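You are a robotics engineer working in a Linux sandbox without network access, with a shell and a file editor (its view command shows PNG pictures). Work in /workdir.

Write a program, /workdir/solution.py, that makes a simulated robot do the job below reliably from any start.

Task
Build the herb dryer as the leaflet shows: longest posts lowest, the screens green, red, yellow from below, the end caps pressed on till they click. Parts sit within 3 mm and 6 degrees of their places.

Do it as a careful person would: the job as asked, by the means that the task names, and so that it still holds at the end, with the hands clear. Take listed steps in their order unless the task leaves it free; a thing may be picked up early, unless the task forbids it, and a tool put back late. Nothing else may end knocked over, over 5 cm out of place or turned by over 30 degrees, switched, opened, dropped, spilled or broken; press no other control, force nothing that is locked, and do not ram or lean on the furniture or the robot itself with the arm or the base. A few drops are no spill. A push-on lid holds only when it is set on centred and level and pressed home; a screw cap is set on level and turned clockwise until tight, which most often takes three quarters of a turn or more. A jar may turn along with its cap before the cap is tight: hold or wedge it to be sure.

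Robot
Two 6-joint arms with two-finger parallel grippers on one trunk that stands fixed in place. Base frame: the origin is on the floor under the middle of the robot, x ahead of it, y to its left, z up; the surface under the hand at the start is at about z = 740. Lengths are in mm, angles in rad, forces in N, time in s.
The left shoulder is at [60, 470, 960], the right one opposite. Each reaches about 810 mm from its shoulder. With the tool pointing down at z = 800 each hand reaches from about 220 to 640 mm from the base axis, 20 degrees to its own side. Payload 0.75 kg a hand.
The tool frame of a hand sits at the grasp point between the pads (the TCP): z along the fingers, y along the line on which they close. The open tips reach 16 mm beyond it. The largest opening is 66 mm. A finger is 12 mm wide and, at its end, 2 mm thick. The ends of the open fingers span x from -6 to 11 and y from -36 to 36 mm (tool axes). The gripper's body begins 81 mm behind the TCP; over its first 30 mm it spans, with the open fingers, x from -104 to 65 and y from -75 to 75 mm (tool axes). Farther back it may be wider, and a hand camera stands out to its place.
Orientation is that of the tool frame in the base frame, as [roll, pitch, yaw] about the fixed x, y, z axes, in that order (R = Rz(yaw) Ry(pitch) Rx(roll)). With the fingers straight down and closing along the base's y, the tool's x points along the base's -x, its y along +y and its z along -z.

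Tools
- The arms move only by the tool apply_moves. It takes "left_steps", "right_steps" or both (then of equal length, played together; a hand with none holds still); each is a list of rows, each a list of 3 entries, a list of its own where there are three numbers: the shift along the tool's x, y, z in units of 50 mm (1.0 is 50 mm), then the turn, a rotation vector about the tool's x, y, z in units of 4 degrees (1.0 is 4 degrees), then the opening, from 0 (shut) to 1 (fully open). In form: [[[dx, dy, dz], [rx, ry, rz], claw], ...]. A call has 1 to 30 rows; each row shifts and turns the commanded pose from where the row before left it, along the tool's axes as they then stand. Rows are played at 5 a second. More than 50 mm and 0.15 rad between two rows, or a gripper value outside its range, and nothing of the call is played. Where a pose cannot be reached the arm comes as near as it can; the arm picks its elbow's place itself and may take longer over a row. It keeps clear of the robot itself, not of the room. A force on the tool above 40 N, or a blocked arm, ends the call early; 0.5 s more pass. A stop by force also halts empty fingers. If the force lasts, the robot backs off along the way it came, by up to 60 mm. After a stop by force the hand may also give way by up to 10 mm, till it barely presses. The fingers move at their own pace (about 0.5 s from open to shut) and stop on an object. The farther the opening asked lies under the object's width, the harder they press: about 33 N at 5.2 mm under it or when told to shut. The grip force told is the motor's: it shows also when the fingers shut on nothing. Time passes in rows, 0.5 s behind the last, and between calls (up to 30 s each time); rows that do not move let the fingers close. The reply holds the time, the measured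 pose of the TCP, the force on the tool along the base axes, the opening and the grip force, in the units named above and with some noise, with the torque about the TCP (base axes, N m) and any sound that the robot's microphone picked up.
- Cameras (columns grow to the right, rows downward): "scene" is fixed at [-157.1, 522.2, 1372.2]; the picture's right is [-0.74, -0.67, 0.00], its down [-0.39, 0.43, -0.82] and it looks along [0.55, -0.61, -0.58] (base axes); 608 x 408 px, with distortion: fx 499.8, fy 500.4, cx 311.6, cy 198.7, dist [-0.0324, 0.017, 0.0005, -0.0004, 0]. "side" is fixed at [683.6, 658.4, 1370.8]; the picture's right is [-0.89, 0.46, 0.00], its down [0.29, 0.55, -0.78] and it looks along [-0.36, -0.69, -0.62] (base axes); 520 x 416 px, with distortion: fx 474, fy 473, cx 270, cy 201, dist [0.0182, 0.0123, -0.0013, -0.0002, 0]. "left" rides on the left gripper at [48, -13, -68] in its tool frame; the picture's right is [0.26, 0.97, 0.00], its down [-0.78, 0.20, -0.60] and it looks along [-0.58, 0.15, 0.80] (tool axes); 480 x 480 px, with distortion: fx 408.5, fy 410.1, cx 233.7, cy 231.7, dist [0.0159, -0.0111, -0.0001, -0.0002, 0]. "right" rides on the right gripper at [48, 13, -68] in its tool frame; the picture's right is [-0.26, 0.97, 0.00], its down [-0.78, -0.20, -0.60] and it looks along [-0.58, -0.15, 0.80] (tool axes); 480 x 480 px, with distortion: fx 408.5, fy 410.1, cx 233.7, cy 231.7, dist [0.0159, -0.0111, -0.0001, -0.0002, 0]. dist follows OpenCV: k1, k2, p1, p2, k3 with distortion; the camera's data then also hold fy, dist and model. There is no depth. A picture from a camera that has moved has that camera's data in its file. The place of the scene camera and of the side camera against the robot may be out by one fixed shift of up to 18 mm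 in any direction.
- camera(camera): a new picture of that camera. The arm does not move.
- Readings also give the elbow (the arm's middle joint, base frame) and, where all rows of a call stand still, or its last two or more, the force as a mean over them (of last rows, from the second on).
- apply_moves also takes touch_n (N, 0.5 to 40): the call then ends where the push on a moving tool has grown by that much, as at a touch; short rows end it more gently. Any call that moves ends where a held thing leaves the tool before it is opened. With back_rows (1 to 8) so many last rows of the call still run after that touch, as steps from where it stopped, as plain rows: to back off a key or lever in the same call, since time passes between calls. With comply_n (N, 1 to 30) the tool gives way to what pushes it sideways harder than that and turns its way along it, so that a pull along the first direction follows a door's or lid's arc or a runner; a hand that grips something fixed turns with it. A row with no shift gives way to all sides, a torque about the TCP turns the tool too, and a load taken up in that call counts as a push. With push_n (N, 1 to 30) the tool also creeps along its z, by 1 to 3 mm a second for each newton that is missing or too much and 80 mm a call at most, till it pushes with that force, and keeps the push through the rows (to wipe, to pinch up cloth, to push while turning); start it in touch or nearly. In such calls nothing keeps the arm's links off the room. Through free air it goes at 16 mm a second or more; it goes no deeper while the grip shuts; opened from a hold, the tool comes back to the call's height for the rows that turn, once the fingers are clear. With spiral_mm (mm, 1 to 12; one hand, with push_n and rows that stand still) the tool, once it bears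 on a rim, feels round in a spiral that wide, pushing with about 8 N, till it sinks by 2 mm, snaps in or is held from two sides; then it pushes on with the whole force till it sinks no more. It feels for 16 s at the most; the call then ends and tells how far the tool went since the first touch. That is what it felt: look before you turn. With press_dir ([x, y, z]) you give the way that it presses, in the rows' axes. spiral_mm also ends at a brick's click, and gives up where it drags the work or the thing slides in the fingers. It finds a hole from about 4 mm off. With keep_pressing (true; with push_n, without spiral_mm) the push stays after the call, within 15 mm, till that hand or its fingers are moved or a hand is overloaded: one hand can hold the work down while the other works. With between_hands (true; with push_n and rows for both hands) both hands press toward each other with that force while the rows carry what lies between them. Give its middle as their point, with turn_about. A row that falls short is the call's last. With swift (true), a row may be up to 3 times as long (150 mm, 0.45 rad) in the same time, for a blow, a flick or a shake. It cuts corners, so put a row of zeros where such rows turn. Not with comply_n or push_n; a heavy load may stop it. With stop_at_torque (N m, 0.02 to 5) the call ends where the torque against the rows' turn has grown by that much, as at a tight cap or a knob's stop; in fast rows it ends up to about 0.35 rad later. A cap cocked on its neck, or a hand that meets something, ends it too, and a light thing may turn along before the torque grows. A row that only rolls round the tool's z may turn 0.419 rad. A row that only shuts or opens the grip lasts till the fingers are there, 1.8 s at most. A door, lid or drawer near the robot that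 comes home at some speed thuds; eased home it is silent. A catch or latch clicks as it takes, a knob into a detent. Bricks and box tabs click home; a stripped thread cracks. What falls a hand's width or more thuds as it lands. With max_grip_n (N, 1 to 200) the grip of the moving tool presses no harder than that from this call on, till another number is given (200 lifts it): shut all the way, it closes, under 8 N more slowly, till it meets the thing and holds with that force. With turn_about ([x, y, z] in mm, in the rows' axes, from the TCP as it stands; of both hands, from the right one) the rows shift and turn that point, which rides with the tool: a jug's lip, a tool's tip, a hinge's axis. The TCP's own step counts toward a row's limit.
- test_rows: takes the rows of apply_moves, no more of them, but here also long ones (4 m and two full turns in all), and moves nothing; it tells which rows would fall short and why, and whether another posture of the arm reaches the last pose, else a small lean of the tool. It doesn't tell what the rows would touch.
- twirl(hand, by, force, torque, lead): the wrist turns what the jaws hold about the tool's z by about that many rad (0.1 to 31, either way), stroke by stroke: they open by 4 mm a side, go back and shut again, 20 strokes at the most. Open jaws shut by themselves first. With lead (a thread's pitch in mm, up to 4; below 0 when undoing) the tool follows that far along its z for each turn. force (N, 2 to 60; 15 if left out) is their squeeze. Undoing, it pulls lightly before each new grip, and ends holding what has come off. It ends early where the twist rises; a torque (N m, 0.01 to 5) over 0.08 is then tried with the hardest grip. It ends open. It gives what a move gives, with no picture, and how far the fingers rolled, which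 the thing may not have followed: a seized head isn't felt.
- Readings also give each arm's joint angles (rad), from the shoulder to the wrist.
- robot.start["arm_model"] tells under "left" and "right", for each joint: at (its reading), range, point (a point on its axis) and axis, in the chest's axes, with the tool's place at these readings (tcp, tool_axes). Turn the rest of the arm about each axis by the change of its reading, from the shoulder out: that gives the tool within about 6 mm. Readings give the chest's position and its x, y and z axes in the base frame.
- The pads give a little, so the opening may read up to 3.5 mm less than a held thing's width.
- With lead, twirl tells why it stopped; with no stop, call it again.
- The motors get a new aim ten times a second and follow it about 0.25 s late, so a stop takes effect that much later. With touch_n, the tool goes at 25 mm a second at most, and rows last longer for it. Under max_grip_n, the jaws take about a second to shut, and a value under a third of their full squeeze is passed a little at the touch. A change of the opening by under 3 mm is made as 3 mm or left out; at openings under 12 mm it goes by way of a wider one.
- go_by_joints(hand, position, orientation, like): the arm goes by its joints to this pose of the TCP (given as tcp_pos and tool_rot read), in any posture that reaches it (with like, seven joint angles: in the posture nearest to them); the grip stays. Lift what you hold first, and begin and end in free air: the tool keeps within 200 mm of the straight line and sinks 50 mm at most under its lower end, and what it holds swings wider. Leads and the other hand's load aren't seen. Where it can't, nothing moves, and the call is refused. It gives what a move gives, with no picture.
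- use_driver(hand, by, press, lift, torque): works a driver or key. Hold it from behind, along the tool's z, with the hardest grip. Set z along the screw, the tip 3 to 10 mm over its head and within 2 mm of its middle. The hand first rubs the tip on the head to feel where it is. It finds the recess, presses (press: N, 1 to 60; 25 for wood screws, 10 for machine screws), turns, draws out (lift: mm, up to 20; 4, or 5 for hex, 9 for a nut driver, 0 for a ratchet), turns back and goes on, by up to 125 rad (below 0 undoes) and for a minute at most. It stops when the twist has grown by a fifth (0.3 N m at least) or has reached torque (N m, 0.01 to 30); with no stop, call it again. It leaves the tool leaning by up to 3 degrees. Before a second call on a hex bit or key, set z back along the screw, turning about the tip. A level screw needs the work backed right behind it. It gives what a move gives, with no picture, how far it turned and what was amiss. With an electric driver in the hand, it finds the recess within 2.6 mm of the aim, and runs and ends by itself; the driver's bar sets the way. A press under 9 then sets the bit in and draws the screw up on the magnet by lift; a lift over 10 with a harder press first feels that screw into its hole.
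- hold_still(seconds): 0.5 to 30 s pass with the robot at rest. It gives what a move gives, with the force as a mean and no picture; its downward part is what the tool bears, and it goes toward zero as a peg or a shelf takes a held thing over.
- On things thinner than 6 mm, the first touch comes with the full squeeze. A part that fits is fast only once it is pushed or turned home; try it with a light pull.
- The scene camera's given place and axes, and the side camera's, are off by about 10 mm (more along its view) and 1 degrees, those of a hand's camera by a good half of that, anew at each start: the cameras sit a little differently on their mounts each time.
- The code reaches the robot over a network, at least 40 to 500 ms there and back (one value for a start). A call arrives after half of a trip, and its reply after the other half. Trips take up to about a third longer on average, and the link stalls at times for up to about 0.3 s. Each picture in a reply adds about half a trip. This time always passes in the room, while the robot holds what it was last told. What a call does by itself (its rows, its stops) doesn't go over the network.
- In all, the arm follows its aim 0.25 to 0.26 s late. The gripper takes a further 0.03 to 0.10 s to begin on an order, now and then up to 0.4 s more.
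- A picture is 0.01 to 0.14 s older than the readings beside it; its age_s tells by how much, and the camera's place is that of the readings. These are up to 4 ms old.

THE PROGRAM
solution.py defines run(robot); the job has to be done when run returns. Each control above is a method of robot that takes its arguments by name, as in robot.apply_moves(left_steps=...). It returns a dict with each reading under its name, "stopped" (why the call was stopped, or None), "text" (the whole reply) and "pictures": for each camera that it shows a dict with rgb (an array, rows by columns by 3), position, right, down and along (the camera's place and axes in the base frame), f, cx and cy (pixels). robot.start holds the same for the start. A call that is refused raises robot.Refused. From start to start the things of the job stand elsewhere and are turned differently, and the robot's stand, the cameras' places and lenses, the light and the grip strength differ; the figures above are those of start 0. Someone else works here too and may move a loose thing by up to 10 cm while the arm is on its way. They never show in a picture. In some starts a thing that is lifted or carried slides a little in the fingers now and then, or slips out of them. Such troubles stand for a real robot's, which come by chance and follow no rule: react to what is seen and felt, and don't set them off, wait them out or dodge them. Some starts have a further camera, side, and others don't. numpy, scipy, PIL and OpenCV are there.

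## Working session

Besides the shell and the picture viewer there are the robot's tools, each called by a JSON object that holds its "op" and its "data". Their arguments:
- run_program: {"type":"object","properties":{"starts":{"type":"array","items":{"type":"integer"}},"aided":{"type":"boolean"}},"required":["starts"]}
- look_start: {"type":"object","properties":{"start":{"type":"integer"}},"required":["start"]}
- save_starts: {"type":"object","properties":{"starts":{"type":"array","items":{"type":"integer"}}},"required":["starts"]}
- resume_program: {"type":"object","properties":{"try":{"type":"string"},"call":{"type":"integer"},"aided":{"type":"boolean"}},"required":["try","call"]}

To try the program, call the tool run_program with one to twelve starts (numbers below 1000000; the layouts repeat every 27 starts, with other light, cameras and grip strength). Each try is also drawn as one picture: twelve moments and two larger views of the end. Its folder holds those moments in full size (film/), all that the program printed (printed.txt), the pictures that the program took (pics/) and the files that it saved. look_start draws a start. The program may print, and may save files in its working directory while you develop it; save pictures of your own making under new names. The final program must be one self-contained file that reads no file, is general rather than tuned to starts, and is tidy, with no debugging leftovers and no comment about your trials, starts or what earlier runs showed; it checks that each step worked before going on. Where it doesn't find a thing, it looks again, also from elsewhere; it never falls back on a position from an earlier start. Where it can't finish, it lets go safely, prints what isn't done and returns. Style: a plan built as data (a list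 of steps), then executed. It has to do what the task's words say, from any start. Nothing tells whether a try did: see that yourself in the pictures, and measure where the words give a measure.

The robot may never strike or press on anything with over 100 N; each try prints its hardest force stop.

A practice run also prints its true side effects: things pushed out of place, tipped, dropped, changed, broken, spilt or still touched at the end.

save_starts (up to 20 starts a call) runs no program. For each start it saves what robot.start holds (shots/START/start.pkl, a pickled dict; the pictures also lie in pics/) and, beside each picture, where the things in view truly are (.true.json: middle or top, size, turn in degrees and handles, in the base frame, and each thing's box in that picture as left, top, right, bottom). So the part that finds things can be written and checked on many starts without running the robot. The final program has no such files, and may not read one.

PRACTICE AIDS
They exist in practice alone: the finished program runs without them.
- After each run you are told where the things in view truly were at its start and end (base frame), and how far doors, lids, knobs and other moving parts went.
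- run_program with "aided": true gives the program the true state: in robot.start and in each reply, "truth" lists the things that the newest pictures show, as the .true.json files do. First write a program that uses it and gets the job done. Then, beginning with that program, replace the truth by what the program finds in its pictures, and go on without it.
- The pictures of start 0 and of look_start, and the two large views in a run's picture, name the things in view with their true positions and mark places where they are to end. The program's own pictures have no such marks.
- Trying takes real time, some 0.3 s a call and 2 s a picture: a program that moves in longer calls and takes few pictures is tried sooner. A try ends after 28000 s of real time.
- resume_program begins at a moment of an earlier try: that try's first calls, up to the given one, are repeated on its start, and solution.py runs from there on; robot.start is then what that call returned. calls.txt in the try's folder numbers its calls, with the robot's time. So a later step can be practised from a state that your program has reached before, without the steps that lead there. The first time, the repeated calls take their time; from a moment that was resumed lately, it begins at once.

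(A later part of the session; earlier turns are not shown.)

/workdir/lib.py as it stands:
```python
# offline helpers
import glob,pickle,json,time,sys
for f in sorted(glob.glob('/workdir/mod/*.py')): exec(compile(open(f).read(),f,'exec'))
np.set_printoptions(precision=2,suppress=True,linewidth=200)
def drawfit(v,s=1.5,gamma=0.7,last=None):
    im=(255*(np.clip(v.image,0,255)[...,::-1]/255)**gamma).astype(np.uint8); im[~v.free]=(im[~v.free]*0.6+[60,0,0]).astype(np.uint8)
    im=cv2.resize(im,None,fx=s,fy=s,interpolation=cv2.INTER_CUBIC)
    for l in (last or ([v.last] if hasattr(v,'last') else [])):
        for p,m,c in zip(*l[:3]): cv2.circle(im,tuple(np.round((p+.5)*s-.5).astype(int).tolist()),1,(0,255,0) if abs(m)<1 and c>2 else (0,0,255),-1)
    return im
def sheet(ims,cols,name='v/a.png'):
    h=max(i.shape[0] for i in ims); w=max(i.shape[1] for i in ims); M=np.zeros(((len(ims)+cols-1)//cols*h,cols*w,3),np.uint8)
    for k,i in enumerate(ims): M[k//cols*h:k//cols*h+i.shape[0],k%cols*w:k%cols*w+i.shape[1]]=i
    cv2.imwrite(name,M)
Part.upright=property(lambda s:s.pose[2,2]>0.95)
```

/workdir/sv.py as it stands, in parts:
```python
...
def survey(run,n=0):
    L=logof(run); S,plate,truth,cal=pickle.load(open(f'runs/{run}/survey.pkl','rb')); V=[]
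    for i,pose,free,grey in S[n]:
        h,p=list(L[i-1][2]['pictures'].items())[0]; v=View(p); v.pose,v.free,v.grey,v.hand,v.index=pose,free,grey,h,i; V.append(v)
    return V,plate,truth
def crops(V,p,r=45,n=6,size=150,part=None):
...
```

```bash
cd /workdir; awk '$1>=95 && $1<=440' runs/016_start38/log.txt | grep "guess\|TROUBLE\|  + \|views\|6[345][0-9]\.[0-9]* *1[019]" | cut -c1-170 | head -120
```

```text
  99  165.8 views 0 12
  99  165.8   + yellow screen 0.97 1398.13 1.00 [506.9 213.9 768.8] [-0.  0.  1.] 
  99  165.8   + red screen 0.95 1762.59 1.00 [ 501.5 -398.3  768.8] [-0.  0.  1.] 
  99  165.8   + green screen 0.95 1521.27 1.00 [356.8 215.4 769.6] [0. 0. 1.] 
  99  165.8   + long post 0.94 328.15 1.00 [375.6  89.7 794.1] [ 0. -0.  1.] 
  99  165.8   + long post 0.93 421.20 1.00 [ 452.6 -272.7  793.8] [-0.  0.  1.] 
  99  165.8   + short post 0.92 329.72 1.00 [ 282.1 -171.6  784.2] [ 0. -0.  1.] 
  99  165.8   + muslin cover 0.91 1545.26 1.00 [ 351.2 -397.   773.7] [0. 0. 1.] 
  99  165.8   + long post 0.91 339.07 1.00 [ 453.6 -220.3  793.9] [0. 0. 1.] 
  99  165.8   + short post 0.90 244.37 1.00 [ 297.6 -276.2  784.2] [-0.  0.  1.] 
  99  165.8   + short post 0.90 341.75 1.00 [289.3  61.3 784.2] [0. 0. 1.] 
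  99  165.8   + long post 0.89 419.70 1.00 [535.1  36.1 793.7] [ 0. -0.  1.] 
  99  165.8   + end cap 0.88 171.23 1.00 [324.  -64.9 760.8] [-0.  0.  1.] 
  99  165.8   + end cap 0.88 125.69 1.00 [347.5  -8.  761.7] [ 0. -0.  1.] 
  99  165.8   + medium post 0.87 374.42 1.00 [566.4  98.3 787.1] [-0.  0.  1.] 
  99  165.8   + end cap 0.86 171.78 1.00 [ 323.6 -117.2  760.8] [-0.  0.  1.] 
  99  165.8   + medium post 0.86 386.26 1.00 [ 501.  -253.9  786.6] [0. 0. 1.] 
  99  165.8   + end cap 0.85 160.16 1.00 [ 323.1 -182.4  761. ] [-0. -0.  1.] 
  99  165.8   + medium post 0.83 398.99 1.00 [ 588.7 -288.8  786.7] [0. 0. 1.] 
  99  165.8 guess medium post [642.6 107.5 750. ] [1. 0. 0.]
 107  209.2 views 1 2
 107  209.2   + medium post 0.67 155.27 0.75 [645.4 106.1 748.6] [ 1. -0.  0.] 
 107  209.2   - medium post 0.67 154.33 0.75 [645.3 106.  748.6] [ 1. -0.  0.] old
 107  209.2   - medium post 0.51 151.29 0.75 [634.6 105.2 746.1] [1.  0.  0.1] old
 107  209.2   - medium post 0.41 149.68 0.50 [645.2 106.2 745.8] [ 1.  -0.  -0.1] old
 107  209.2 guess short post [554.4 266.9 787.7] [ 0.1 -1.   0. ]
 114  222.5 views 2 2
 114  222.5 guess short post [ 194.7 -357.1  750. ] [-1.  -0.2  0. ]
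 119  233.2 TROUBLE the right arm finds no way: it found no way there; nothing moved
 161  302.6 views 3 12
 161  302.6 guess short post [ 324.5 -336.2  779.4] [1. 0. 0.]
 168  343.0 views 4 2
 168  343.0 guess short post [ 393.6 -450.7  779.4] [0.1 1.  0. ]
 175  355.0 views 5 2
 215  415.3 views 6 12
 215  415.3 guess short post [201.5 298.6 750. ] [-1.   0.2  0. ]
 223  452.2 views 7 2
 223  452.2 guess short post [201.8 328.6 750. ] [-1.   0.2  0. ]
 229  466.6 TROUBLE the left arm finds no way: it found no way there; nothing moved
 271  531.3 views 8 12
 271  531.3 guess short post [ 305.1 -342.6  779.2] [ 0.1 -1.   0. ]
 278  569.7 views 9 2
 278  569.7 guess short post [201.6 313.6 750. ] [-1.   0.2  0. ]
 286  586.2 views 10 2
 286  586.2 guess short post [ 321.2 -320.3  779.2] [1.  0.2 0. ]
 294  599.5 views 11 2
 334  660.2 views 12 12
 334  660.2 guess short post [ 390.6 -450.7  779.3] [0.1 1.  0. ]
 341  692.2 views 13 2
 341  692.2 guess short post [ 370.5 -465.2  779.3] [-1.   0.2  0. ]
 348  705.6 views 14 2
 388  771.3 views 15 12
 388  771.3 guess short post [ 395.7 -450.8  779.3] [-0.1  1.   0. ]
 396  808.5 views 16 2
 396  808.5 guess short post [635.8 173.6 750. ] [1. 0. 0.]
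 404  823.8 views 17 2
```

```bash
cd /workdir; cat > t37.py <<'E'
from sv import *
run='016_start38'
V0,plate,truth=survey(run,0); V1,_,_=survey(run,1)
for t in truth:
    if t['tilt']>45: print(t['name'],t['centre'],t['yaw'])
V17,_,_=survey(run,17)
p=np.array([643,145,750.])
sheet(crops(V1+V17,p,75,4,300)+crops(V0,p,75,4,300),4)
E
python t37.py;  awk '$1>=404 && $1<=470' runs/016_start38/log.txt | cut -c1-170 | head -30
```

```text
medium post [641.0, 194.0, 750.0] -91.0
short post [648.0, 108.0, 750.0] 89.0
 404  823.8 views 17 2
 404  823.8   - short post 0.31 144.77 0.50 [637.2 183.4 738.2] [1.  0.1 0.2] 
 404  823.8   - short post 0.12 147.62 0.00 [612.1 171.8 749.9] [ 0. -1. -0.] 
 404  823.8   - short post 0.07 135.03 0.00 [605.7 213.1 762.4] [-0.1  1.   0. ] 
 404  823.8   - short post 0.05 135.16 0.00 [610.4 169.9 752.5] [ 0.1 -0.9 -0.3] 
 404  823.8   - short post 0.04 132.51 0.00 [608.7 190.9 784.2] [ 0. -0.  1.] 
 404  823.8   - short post 0.01 150.34 0.00 [632.7 172.5 750.3] [ 1.   0.2 -0. ] 
 404  823.8   - short post -0.00 143.58 0.00 [607.8 210.7 749.2] [-0.1  1.  -0.2] 
 404  823.8   - short post -0.01 119.34 0.00 [601.2 187.7 778.8] [-0.3 -0.1  0.9] 
 404  823.8   - short post -0.02 137.79 0.00 [608.2 214.6 750. ] [-0.1  1.  -0. ] 
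 404  823.8   - short post -0.04 135.32 0.00 [606.3 214.3 760.5] [-0.1  1.   0. ] 
 404  823.8 == long post left cost 5.76 [535.4  35.9 793.5] up [ 0. -0.  1.] to [500.5 -21.9 772. ] [0. 0. 1.] tilt 30 [ 0.   0.  51.9] 38.00 [-0.7  0.9  1.1 -0.   0.6 -0
 409  861.1 pick 0.96 84.06 [-1.   0.3  0.1]
 412  866.3 at [0.5 0.1 0.2]
 415  872.2 width 18.80
 417  873.8 load 1 0.95 131.72 [ 0.1  1.2 -0. ] [-1.3  0.1  0.5]
 421  879.5 load 1 0.95 131.73 [-0.   0.2  0. ] [ 1.2 -0.   0.9]
 421  879.5 goal 0.83 61.20 [-0.4 -0.  -0.8] [-0.2  0.1 -0.1]
 423  882.6 hover 0 [ 0.1  0.1 -0.2  0.   0.4 13.3]
 424  883.8   down [ 0.1  0.6  0.6 -0.8  1.3  5.2] [-4.6  3.3  1.9]
 425  885.3   seat [-0.1  0.  -0.1 -0.3  0.3  0.7] [-0.3  0.1  5. ]
 427  887.0 load 1 0.96 133.17 [ 0.2  1.1 -0.1] [-0.1  0.  -0.2]
 427  887.0 goal 0.75 20.53 [-0.8  0.1 -0.9] [-0.1 -0.  -0.4]
 427  887.0   seen [ 0.5  0.8  0.  -0.2  0.4  0.7]
 431  893.9   end 0.96 85.33 [ 0.5  0.4  0.  -0.9  1.1 -0.5]
 431  893.9 == long post right cost 5.36 [ 453.3 -220.5  794. ] up [0. 0. 1.] to [ 499.  -161.9  772. ] [0. 0. 1.] tilt 10 [ 2.4  0.  51.5] 38.00 [ 0.5  0.6  1.6  0.1  0.
 437  917.0 pick 0.83 89.74 [-0.8  0.6 -0.7]
 440  922.4 at [-0.4 -0.2 -0.9]
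 443  928.3 width 19.20
 445  929.9 load 1 0.93 90.92 [ 0.1 -0.4 -0. ] [ 0.2  0.  -0.6]
```

View /workdir/v/a.png

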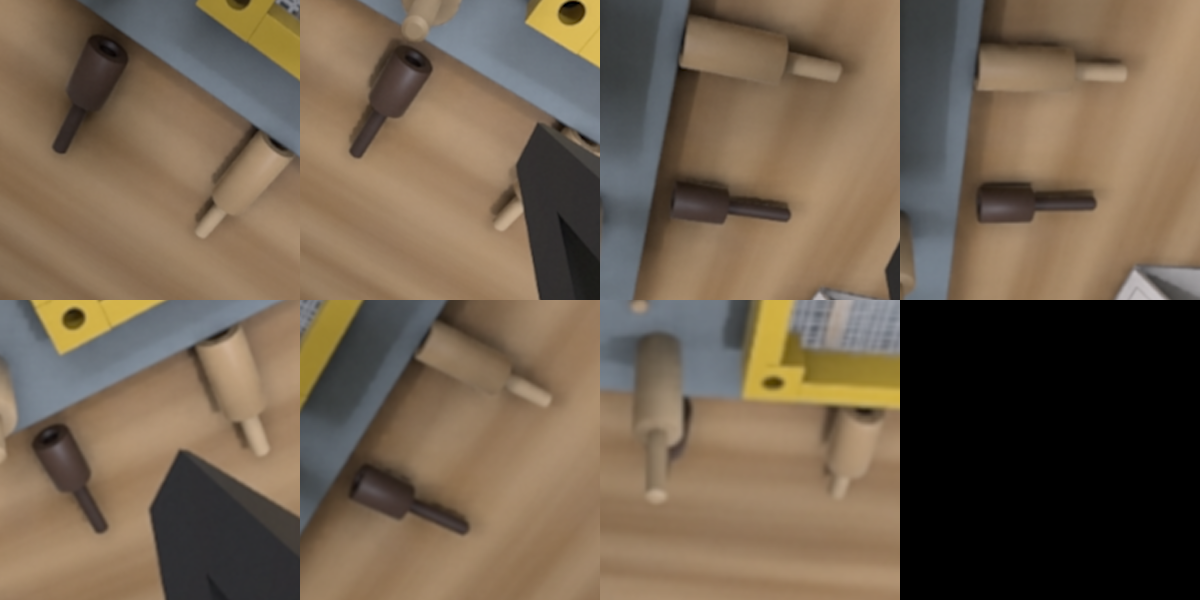

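```bash
cd /workdir; for s in 29 33 41 49 50 51; do awk '/guess/{g=1} / \+ /{if(g)print FILENAME,$0} /== /{g=0}' runs/016_start$s/log.txt | cut -c9-130; done; for s in 50 41; do echo == $s; grep -A16 "== press" runs/016_start$s/log.txt | grep "press\|touch\|push\|TROUBLE\|!!" | cut -c1-150 | awk '/push/{n++; if(n%2==0 && $NF!="True")next} /press/{n=0} {print}' | head -64; done
```

```text
_start33/log.txt  105  177.8   + medium post 0.77 146.78 1.00 [ 750.6 -296.2  751.4] [1.  0.2 0. ] 
_start33/log.txt  454  731.6   + medium post 0.79 158.92 1.00 [394.2  11.3 761.5] [-0.  1. -0.] 
_start41/log.txt  110  174.7   + medium post 0.82 154.69 1.00 [643.1 369.3 750.6] [ 1.  -0.1  0. ] 
_start41/log.txt  118  186.6   + short post 0.84 149.57 1.00 [ 662.3 -212.9  749.3] [1. 0. 0.] 
_start49/log.txt  107  171.0   + medium post 0.65 151.94 1.00 [639.4  63.  751.2] [ 1. -0.  0.] 
_start51/log.txt  125  219.9   + medium post 0.66 149.88 1.00 [649.8  67.6 750.1] [ 1.  -0.1  0. ] 
== 50
 647  919.4 == press right 10.52 tilt 30 [0.7 0.7 0.8 0.  1.1 0. ]
 652  925.2 touch [0.7 0.8 0.5] [-9.  -6.5  4.7]
 653  926.2   push 4 [-0.4  0.1 -0.1] [-9.6 -7.8  4.6] [  1.4   5.6 -12.   -3.2  13.   -0.5] False
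 655  928.3   push 10 [-1.5 -0.9 -1.1] [ 6.6  6.2 20.1] [ 1.5  2.1 -4.  -4.1 13.8 -0. ] False
 657  930.3   push 16 [-2.7 -1.8 -1.2] [10.4  8.8 26.7] [ 1.3 -3.1  4.5 -3.1 14.3 -0.5] False
 659  932.4   push 22 [-4.2 -3.2 -1. ] [13.8 11.4 34.6] [ 2.9 -5.7  5.7 -9.3 24.  -2.2] False
 661  935.2 TROUBLE an end cap did not click
 713  996.5 == press right 10.56 tilt 30 [0.7 0.7 0.8 0.  1.1 0. ]
 719 1010.4 touch [1.4 0.9 0.1] [ 7.3  5.5 13.9]
 720 1011.4   push 4 [-0.7 -0.9  0.4] [-8.  -5.1  4.8] [-0.4 -1.4 -0.4 -0.2  6.5 -1.6] False
 722 1013.5   push 10 [-1.7 -2.2 -0.7] [-4.  -2.6 13.2] [-0.1 -1.5  0.3 -3.3 15.4 -1.4] False
 724 1015.5   push 16 [-3.  -3.3 -0.8] [-2.6 -1.5 20.7] [ 0.4 -2.3 -1.  -5.  25.7 -0.8] False
 727 1019.4 TROUBLE an end cap did not click
 779 1080.8 == press right 12.34 tilt 30 [0.7 0.7 0.8 0.  1.1 0. ]
 783 1092.5 touch [-0.2  0.1  0.8] [10.2  9.   3.5]
 784 1093.5   push 4 [-0.3 -0.6 -0.4] [-4.9 -3.3  4.8] [ 0.1 -1.6  3.6 -1.8 -0.1  0. ] False
 786 1095.5   push 10 [-1.1 -1.7 -1.3] [ 6.6  5.3 17.5] [-0.5 -2.4  5.7 -1.8  5.9 -1.7] False
 788 1097.6   push 16 [-2.9 -3.2 -1. ] [10.3  8.7 24.5] [ 0.8 -5.4  6.8 -6.7 17.6 -1.6] False
 791 1101.5 TROUBLE an end cap did not click
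 843 1162.5 == press right 14.50 tilt 40 [0.7 0.6 1.1 0.  0.8 0. ]
 848 1175.3 touch [0.4 0.5 1.7] [7.9 6.1 2.2]
 849 1176.3   push 4 [-0.6 -0.7 -0.4] [-2.1 -1.5  6.7] [ 0.6 -1.3  1.9 -4.2  3.2  2.7] False
 851 1178.4   push 10 [-1.4 -1.4 -0.8] [ 3.4  1.8 16.4] [ 0.8 -1.7  0.9 -5.4 11.6  2.6] False
 852 1179.4 !! apply_moves None ['heard: snap']
 852 1179.4   push 13 [-2.3 -2.3 -1.5] [ 7.6  7.2 19.9] [ 0.8 -2.5  1.7 -6.7 18.5  0.9] True
 886 1224.5 == press right 7.94 tilt 10 [ 0.5  0.7  0.7  0.   1.6 -0. ]
 891 1230.8 touch [ 0.2 -0.3 -0.1] [12.9  6.7  2.9]
 892 1231.8   push 4 [ 0.2  0.2 -1.9] [ 4.4  2.5 11.9] [ 0.2 -0.2  6.7 -0.  -6.7  0. ] False
 894 1233.9   push 10 [-0.7 -0.6 -1.8] [-2.  -1.3 10.8] [ 0.8 -0.1  5.6 -3.2  0.1 -1. ] False
 895 1234.9 !! apply_moves None ['heard: snap']
 895 1234.9   push 13 [-1.2 -1.2 -3. ] [ 6.8  3.5 19.5] [ 1.3 -1.  10.9 -6.3 -0.6 -0.5] True
 929 1278.8 == press right 8.20 tilt 20 [ 0.8  0.5  1.  -0.   1.2  0.1]
 935 1285.9 touch [ 1.4  0.1 -0.5] [-0.5  0.3 10.1]
 936 1287.0   push 4 [0. 0. 0.] [ 3.9  3.8 15. ] [0. 0. 0. 0. 0. 0.] False
 937 1288.0 !! apply_moves None ['heard: snap']
 937 1288.0   push 7 [-1.2 -0.5 -1.3] [-0.7  0.1 13.5] [0.6 0.1 2.6 0.8 3.8 0.4] True
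 968 1327.0 == press right 5.30 tilt 0 [0.6 0.5 1.1 0.  1.6 0.1]
 972 1332.3 touch [ 0.  -0.3 -2.6] [9.7 5.9 3.3]
 973 1333.4   push 4 [-0.3 -0.2 -0.1] [-0.6 -1.4  6.5] [ 0.  -2.6  4.5 -0.1 -3.3  0.2] False
 975 1335.4   push 10 [ 0.2 -0.6 -0.1] [-3.7 -2.4 10.2] [-0.4 -1.3  2.4 -2.  -1.9 -0.2] False
 977 1337.5 !! apply_moves None ['heard: snap']
 977 1337.5   push 16 [-0.1 -0.8 -1. ] [ 1.7  1.7 17.4] [-0.1 -0.7  4.4 -2.9 -2.   0.1] True
== 41
 757 1138.6 == press left 8.55 tilt 20 [-0.7  0.6  0.9  0.   1.3 -0.1]
 762 1145.0 touch [ 0.6  0.  -0.7] [ 9.7 -8.8  5.3]
 763 1146.1   push 4 [-0.7 -0.1 -0.7] [ 1.  -0.6  7.4] [ 1.6 -0.   1.8 -7.4  1.1  1.7] False
 764 1147.2 !! apply_moves None ['heard: snap']
 764 1147.2   push 7 [-1.2  0.2 -1.8] [ 4.6 -4.6 14.3] [ 1.7 -0.3  5.2 -8.3  1.1  3.6] True
 796 1193.5 == press right 8.77 tilt 20 [0.8 0.7 0.8 0.  1.3 0.1]
 801 1200.0 touch [ 0.  -0.8 -1.2] [8.9 9.5 3.5]
 802 1201.1   push 4 [-0.5 -0.1 -1. ] [ 5.5  5.9 12.5] [ 0.5 -1.8  6.2 -0.1 -3.4  0.4] False
 804 1203.2   push 10 [-2.1 -3.2 -2.2] [-1.2 -0.7 14. ] [ 0.6 -7.3 17.3 -5.4  3.4  0.7] False
 806 1205.3   push 16 [-3.1 -5.5 -2.4] [-5.4 -5.2 15.8] [-1.1 -5.7 12.  -4.5 20.8  1. ] False
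 808 1208.0 TROUBLE an end cap did not click
 863 1275.5 == press right 10.13 tilt 20 [0.8 0.7 0.8 0.  1.3 0.1]
 867 1286.8 touch [ 0.5 -0.3 -1.1] [9.3 9.6 4.4]
 868 1287.9   push 4 [-1.1 -0.4 -0.9] [-0.9 -1.4  7.9] [ 0.7 -4.5 10.6  0.5 -4.6 -1.2] False
 870 1290.0   push 10 [-1.8 -0.7 -1.8] [ 1.2  0.8 14.9] [ 1.1  5.  -6.   0.9 15.3  5.2] False
 871 1291.0 !! apply_moves None ['heard: snap']
 871 1291.0   push 13 [-1.1 -1.5 -2.6] [ 5.5  5.9 21.3] [ 1.5  4.7 -3.1 -5.8 13.9  5.6] True
 904 1335.9 == press left 6.46 tilt 0 [-0.9  0.6  0.8  0.   1.7  1.7]
 909 1343.4 touch [-0.  -0.1 -2.5] [ 8.4 -9.6  5.1]
 910 1344.5   push 4 [ 0.  -0.1 -0.3] [-0.4  0.8  8.4] [-0.3 -3.8  7.8  0.4 -7.7 -0.3] False
 912 1346.6   push 10 [ 0.  -0.2 -0.5] [-6.8  6.6  9.8] [ 0.9  2.8 -3.3 -3.   2.6  4.5] False
 914 1348.8 !! apply_moves None ['heard: snap']
 914 1348.8   push 16 [-1.2  0.4 -1.7] [-3.8  6.1 15.3] [ 1.  -2.1  9.6 -5.7 -2.7  4.2] True
 948 1390.6 == press right 6.73 tilt 10 [0.9 0.5 1.  0.  1.4 0. ]
 955 1398.5 touch [ 1.  -1.3 -1.6] [7.6 9.5 4.2]
 956 1399.6   push 4 [ 0.4 -0.8 -1.1] [-5.4 -6.3  3.7] [ 0.1  1.8  0.2 -4.5  2.  -1. ] False
 958 1401.7   push 10 [ 0.4 -1.1 -1.5] [ 0.7  0.3 13.6] [-0.3  3.4 -1.6 -4.5  5.3 -1.2] False
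 960 1403.8 !! apply_moves None ['heard: snap']
 960 1403.8   push 16 [-0.8 -3.1 -3. ] [ 4.3  5.4 21.7] [-0.9  1.7  5.2 -4.  10.2 -3.5] True
```

```bash
cd /workdir; for s in 50 41 49 51 29 33; do echo == $s; grep "== press\| end \|did not click\|snap\|== end cap" runs/016_start$s/log.txt | awk '/== end cap/{c=1;next} / end /{if(c)e=$0;c=0;next} /== press/{print substr(e,13,70), "|", $5,$7,$8; e=""} /did not/{print "      FAIL"}'; done; awk '$1>=640 && $1<=660' runs/016_start50/log.txt | cut -c1-150 | head -8
```

```text
== 50
  end 0.89 49.97 [0.4 0.  0.  1.1 1.  1.2] | right tilt 30
 | right tilt 30
 | right tilt 30
 | right tilt 40
  end 0.96 49.98 [ 0.4 -0.6 -0.  -0.2 -0.7  1.2] | right tilt 10
  end 0.91 49.24 [ 0.5  0.2 -0.  -0.9 -0.2  0.8] | right tilt 20
  end 0.85 44.84 [ 0.2 -0.4 -0.  -1.  -0.9  1.3] | right tilt 0
== 41
  end 0.93 50.44 [ 0.  -1.   0.   1.1  0.5  1.3] | left tilt 20
  end 0.68 57.58 [-1.2 -0.1 -0.   0.7 -1.9  2.3] | right tilt 20
 | right tilt 20
  end 0.89 52.77 [-0.1 -0.8  0.   1.3  0.5  1.4] | left tilt 0
  end 0.94 48.38 [ 0.6 -0.1  0.   0.3 -1.6  1.3] | right tilt 10
== 49
  end 0.98 42.53 [ 0.  -0.5 -0.  -1.4  1.2  2. ] | right tilt 30
 | right tilt 30
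  end 0.94 53.64 [ 0.  -0.5  0.  -0.3  0.8  2.1] | right tilt 10
  end 1.00 41.43 [ 0.7 -0.1  0.  -2.3 -0.2  1.7] | right tilt 20
  end 0.99 49.08 [ 0.3 -0.7  0.  -1.  -0.4  2.1] | right tilt 0
== 51
  end 0.93 57.14 [ 0.1 -0.6 -0.   0.4 -0.3  1. ] | right tilt 20
 | right tilt 20
  end 0.92 50.04 [ 0.1  0.  -0.  -0.1 -1.8  0.5] | right tilt 0
  end 0.95 50.96 [ 0.6 -0.4  0.  -0.4 -1.7  1.7] | right tilt 10
  end 0.92 47.12 [-0.3 -0.3  0.   0.3 -2.6  2.1] | right tilt 0
== 29
  end 0.98 41.87 [ 0.  -0.4  0.  -1.3  0.7  1.7] | right tilt 30
  end 0.88 42.38 [ 0.2 -0.5  0.  -0.1  0.3  2.1] | right tilt 10
  end 0.93 54.35 [ 0.7  0.1  0.  -1.   0.4  0.8] | right tilt 10
  end 0.94 48.02 [ 0.3 -0.7  0.  -1.1  0.4  2.2] | right tilt 0
== 33
  end 0.85 35.13 [ 0.2 -0.3 -0.  -0.   1.   1.6] | left tilt 40
  end 0.88 27.28 [ 0.  -0.1 -0.   0.   0.5  1.5] | right tilt 50
  end 0.85 42.36 [ 0.4 -0.5  0.   0.6  0.2  0.9] | left tilt 20
  end 0.94 33.72 [-0.4 -0.2 -0.  -1.5  0.4  2.2] | right tilt 30
 640  912.6   down [-1.   1.  -0.8  0.7 -0.1  3.7] [-6.1 -5.8 -1. ]
 641  913.4   seat [ 0.  -0.2  0.1  0.1  0.4  1. ] [12.8  9.4  1.2]
 643  914.7 load 1 0.96 38.78 [ 0.  -0.8 -0. ] [ 0.2  0.1 -0.2]
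 643  914.7 goal 0.81 66.71 [ 1.2  2.5 -1. ] [-0.   0.   0.4]
 643  914.7   seen [ 0.5 -0.9 -0.  -1.6 -1.4  2.9]
 647  919.4   end 0.89 49.97 [0.4 0.  0.  1.1 1.  1.2]
 647  919.4 == press right 10.52 tilt 30 [0.7 0.7 0.8 0.  1.1 0. ]
 652  925.2 touch [0.7 0.8 0.5] [-9.  -6.5  4.7]
```

```bash
cd /workdir; for s in 41 29 33; do echo == $s; grep -B13 -A9 "TROUBLE the \(yellow\|short\|medium\)" runs/016_start$s/log.txt | grep -v "  - \|views" | cut -c1-165; done
```

```text
== 41
 615  940.2 at [ 0.2  0.8 -0.4]
 618  944.3 width 11.00
 625  954.7 load 1 0.99 269.44 [ 0.   0.3 -0.1] [-2.1  2.2 -1.4]
 625  954.7 goal 0.84 419.76 [2.3 1.4 2. ] [0.3 0.1 0. ]
 628  957.9 load 1 0.99 276.80 [ 0.1  0.3 -0.1] [ 0.5  2.4 -2.3]
 628  957.9 goal 0.85 388.95 [2.3 1.4 2.1] [0.2 0.1 0. ]
 630  960.0 hover 0 [-0.4 -0.2 -0.2  0.6 -0.1 42.6]
 631  960.9   down [-0.3  0.1 -0.  -0.2  0.2 32.6] [  8.  -10.    1.9]
 632  963.0   seat [-0.3  0.1 -0.2 -0.2  0.4  0.4] [ 4.4 -3.6  8.8]
 634  964.4 load 1 0.93 302.12 [-0.1  1.  -0.1] [ 0.5  2.6 -3.2]
 634  964.4 goal 0.85 276.83 [2.6 1.4 2.4] [ 0.2 -0.  -0. ]
 634  964.4   seen [ 0.3 -0.   0.  -0.2  0.7  0.6]
 638  969.2   end 0.98 324.58 [0.5 0.1 0.6 2.5 1.2 3. ]
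 638  969.2 TROUBLE the yellow screen does not sit in its place
 694 1044.2 dryer 0.85 [ 0.   0.   0.   0.3 -0.3  0.3]
 694 1044.2   end 0.95 1315.68 [ 0.  -0.   0.5  0.8 -0.   0.5]
 694 1044.2 == muslin cover right cost 7.36 [ 379.7 -287.6  773.4] up [ 0. -0.  1.] to [466.7  22.6 952. ] [0. 0. 1.] tilt 45 [-3.2  0.  30.2] 30 [ 0.9  0.3  2.6  1.
 699 1057.7 pick 0.93 141.22 [-1.8 -0.7 -0.2]
 702 1061.5 at [ 0.3 -0.3  0.6]
 705 1065.6 width 10.90
 715 1080.2 load 1 0.91 202.31 [-0.1  2.4 -0.3] [7.8 1.6 3.8]
== 29
 414  657.2 pick 0.84 93.38 [-0.5 -1.2 -0.9]
 417  661.7 at [-1.  -0.5  0. ]
 420  666.7 width 19.00
 422  668.2 load 1 0.91 116.56 [-0.1 -0.6  0. ] [-0.6  0.3  0.1]
 428  676.7 load 1 0.91 116.27 [ 0.1 -0.2 -0. ] [ 0.8 -0.   1.2]
 428  676.7 goal 0.89 62.31 [-0.4  1.   0.9] [ 0.  -0.1  0.3]
 432  681.4 hover 0 [-0.9  1.6 -2.4 -1.5 -1.  12.8]
 433  682.4   down [-1.5  1.7 -1.2 -1.4 -1.   2.7] [-6.5 -5.1  0.1]
 434  683.8   seat [-0.   0.2 -0.   0.3  0.3  2. ] [10.2  9.4  1.4]
 436  685.3 load 1 0.87 114.61 [-0.  -1.7  0. ] [ 0.1  0.  -0.4]
 436  685.3 goal 0.91 56.80 [0.7 1.5 0.1] [-0.2 -0.2 -0.3]
 436  685.3   seen [ 1.1 -1.   0.  -1.  -0.2  2. ]
 440  690.7   end 0.81 107.67 [-0.1  0.1  0.   4.3  5.1  3. ]
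 440  690.7 TROUBLE the short post does not sit in its place
 493  763.4 dryer 0.89 [-0.   0.  -0.  -0.1 -0.2  1.1]
 493  763.4   end 0.89 331.91 [-0.4 -0.  -0.4  0.2  0.8  0.2]
 493  763.4 == short post right cost 5.64 [ 564.7 -319.1  784.7] up [-0.  0.  1.] to [ 566.1 -208.7  906. ] [0. 0. 1.] tilt 10 [ 2.4  0.  23.5] 38.00 [ 0.3  0.7  1.5
 498  788.3 pick 0.78 100.51 [-0.8  0.   0.3]
 501  792.9 at [0.1 0.4 0.5]
 504  798.0 width 19.30
 506  799.4 load 1 0.86 107.95 [-0.2  1.3  0. ] [-0.7  0.   0.7]
== 33
 346  563.6   seen [ 0.5  0.9 -0.  -0.  -0.2 -0.2]
 350  569.9   end 0.75 86.22 [ 0.2  0.4 -0.  -0.5  0.1  0.9]
 350  569.9 relay 26.47
 350  569.9 == medium post right cost 26.47 [ 750.6 -296.2  751.4] up [1.  0.2 0. ] to [386.7  10.  762. ] [0.1 1.  0. ] tilt 125 [-12.2   0.   10.7] 38.00 [0.2 1.1 
 357  584.2 pick 0.94 107.88 [-1.4 -0.2  0.4]
 361  590.0 at [-0.2  0.6  0.1]
 364  595.2 width 19.50
 366  596.7 load 1 0.80 90.26 [-0.1 -1.1 -0.4] [-1.3 -0.3  2.7]
 371  604.7 load 1 0.84 88.74 [0.2 0.2 0.2] [ 0.5 -0.1  0.4]
 374  609.2   set [-0.8 -0.6 -0.1  0.2 -0.7 -0.4] [ 0.9 -0.1  1.8]
 375  610.2   set [-0.7 -0.4 -0.4 -0.8  0.3 -0.7] [0.4 0.6 1.9]
 377  613.6 == medium post left cost 10.69 [389.5  45.1 762. ] up [0.1 1.  0. ] to [513.9 -53.2 846. ] [0. 0. 1.] tilt 50 [-5.4  0.  45.1] 38.00 [-0.7  0.8  1.6 -1.1
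 382  623.2 pick 0.32 124.44 [-8.9 -4.3  0.2]
 382  623.2 TROUBLE the medium post is not where it was seen
 437  696.0 dryer 0.88 [ 0.   0.   0.  -0.4  0.2  0.5]
 437  696.0   end 0.88 440.52 [-0.1 -0.3  0.3  0.   0.4 -0.1]
 437  696.0   end 0.84 387.91 [-0.5 -0.2  0.2  0.3  0.1 -0.2]
 437  696.0   end 0.87 389.53 [ 0.2  0.2  0.8 -0.8 -0.   0.1]
 437  696.0   gone medium post 0.38 263.95 [389.5  45.1 762. ]
```

```bash
cd /workdir; for s in 29 33 38 41 44 49 50 51; do awk -v s=$s '/guess/{g=1;f=1;next} / [-+] /{if(g&&f){print s,$0; f=0}} /== /{g=0}' runs/016_start$s/log.txt; done | awk '$7>0.5' | grep -v old | cut -c1-120 | sort -k7 -g | tail -42
```

```text
44 3599 5388.0   - long post 0.51 186.39 0.75 [ 548.8 -403.3  787.8] [1. 0. 0.] 
44 3652 5463.0   - medium post 0.53 139.39 1.00 [587.3 -86.8 761.6] [-0.1  1.   0. ] 
44 1484 2233.8   - long post 0.54 191.45 1.00 [ 393.5 -421.   775.8] [1. 0. 0.] 
44 2489 3738.6   - medium post 0.55 163.73 0.75 [ 559.7 -375.2  771.2] [-1.  0.  0.] 
44 3505 5245.4   - medium post 0.56 128.38 1.00 [587.1 -87.2 761.8] [-0.1  1.   0. ] 
44 3267 4881.1   - medium post 0.59 124.50 1.00 [587.2 -87.  761.3] [-0.1  1.   0. ] 
44 3342 5009.1   - medium post 0.59 123.70 1.00 [587.4 -87.6 761.6] [-0.1  1.   0. ] 
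51  115  203.6   - medium post 0.59 147.83 1.00 [648.8  67.7 750.2] [ 1.  -0.1  0. ] 
44  706 1006.1   - medium post 0.60 149.82 1.00 [483.9 -70.3 849.6] [ 0.1 -1.  -0.1] 
49  107  171.0   + medium post 0.65 151.94 1.00 [639.4  63.  751.2] [ 1. -0.  0.] 
44  574  837.9   + medium post 0.66 154.41 1.00 [ 547.6 -214.8  761.7] [-0.8 -0.6  0. ] 
51  125  219.9   + medium post 0.66 149.88 1.00 [649.8  67.6 750.1] [ 1.  -0.1  0. ] 
38  107  209.2   + medium post 0.67 155.27 0.75 [645.4 106.1 748.6] [ 1. -0.  0.] 
44  105  154.5   + medium post 0.67 148.39 1.00 [ 701.4 -280.3  749.6] [1.  0.1 0. ] 
44 2172 3251.7   + medium post 0.71 157.80 1.00 [ 548.7 -216.5  761.2] [-0.8 -0.6 -0. ] 
44  803 1199.2   + medium post 0.73 94.60 1.00 [587.1 -86.9 761.2] [-0.1  1.   0. ] 
33  105  177.8   + medium post 0.77 146.78 1.00 [ 750.6 -296.2  751.4] [1.  0.2 0. ] 
33  454  731.6   + medium post 0.79 158.92 1.00 [394.2  11.3 761.5] [-0.  1. -0.] 
38  764 1499.8   + medium post 0.81 155.60 1.00 [635.8 191.8 749.3] [ 1. -0.  0.] 
38  863 1673.4   + medium post 0.81 153.25 1.00 [321.1 122.9 763.7] [ 1.  -0.2  0. ] 
41  110  174.7   + medium post 0.82 154.69 1.00 [643.1 369.3 750.6] [ 1.  -0.1  0. ] 
41  118  186.6   + short post 0.84 149.57 1.00 [ 662.3 -212.9  749.3] [1. 0. 0.] 
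44  914 1371.2   + medium post 0.85 153.24 1.00 [ 498.  -212.2  760.8] [-0.3  1.  -0. ] 
38  773 1514.8   + short post 0.87 150.51 1.00 [259.1 -82.8 763.2] [-0.8  0.6 -0. ] 
```

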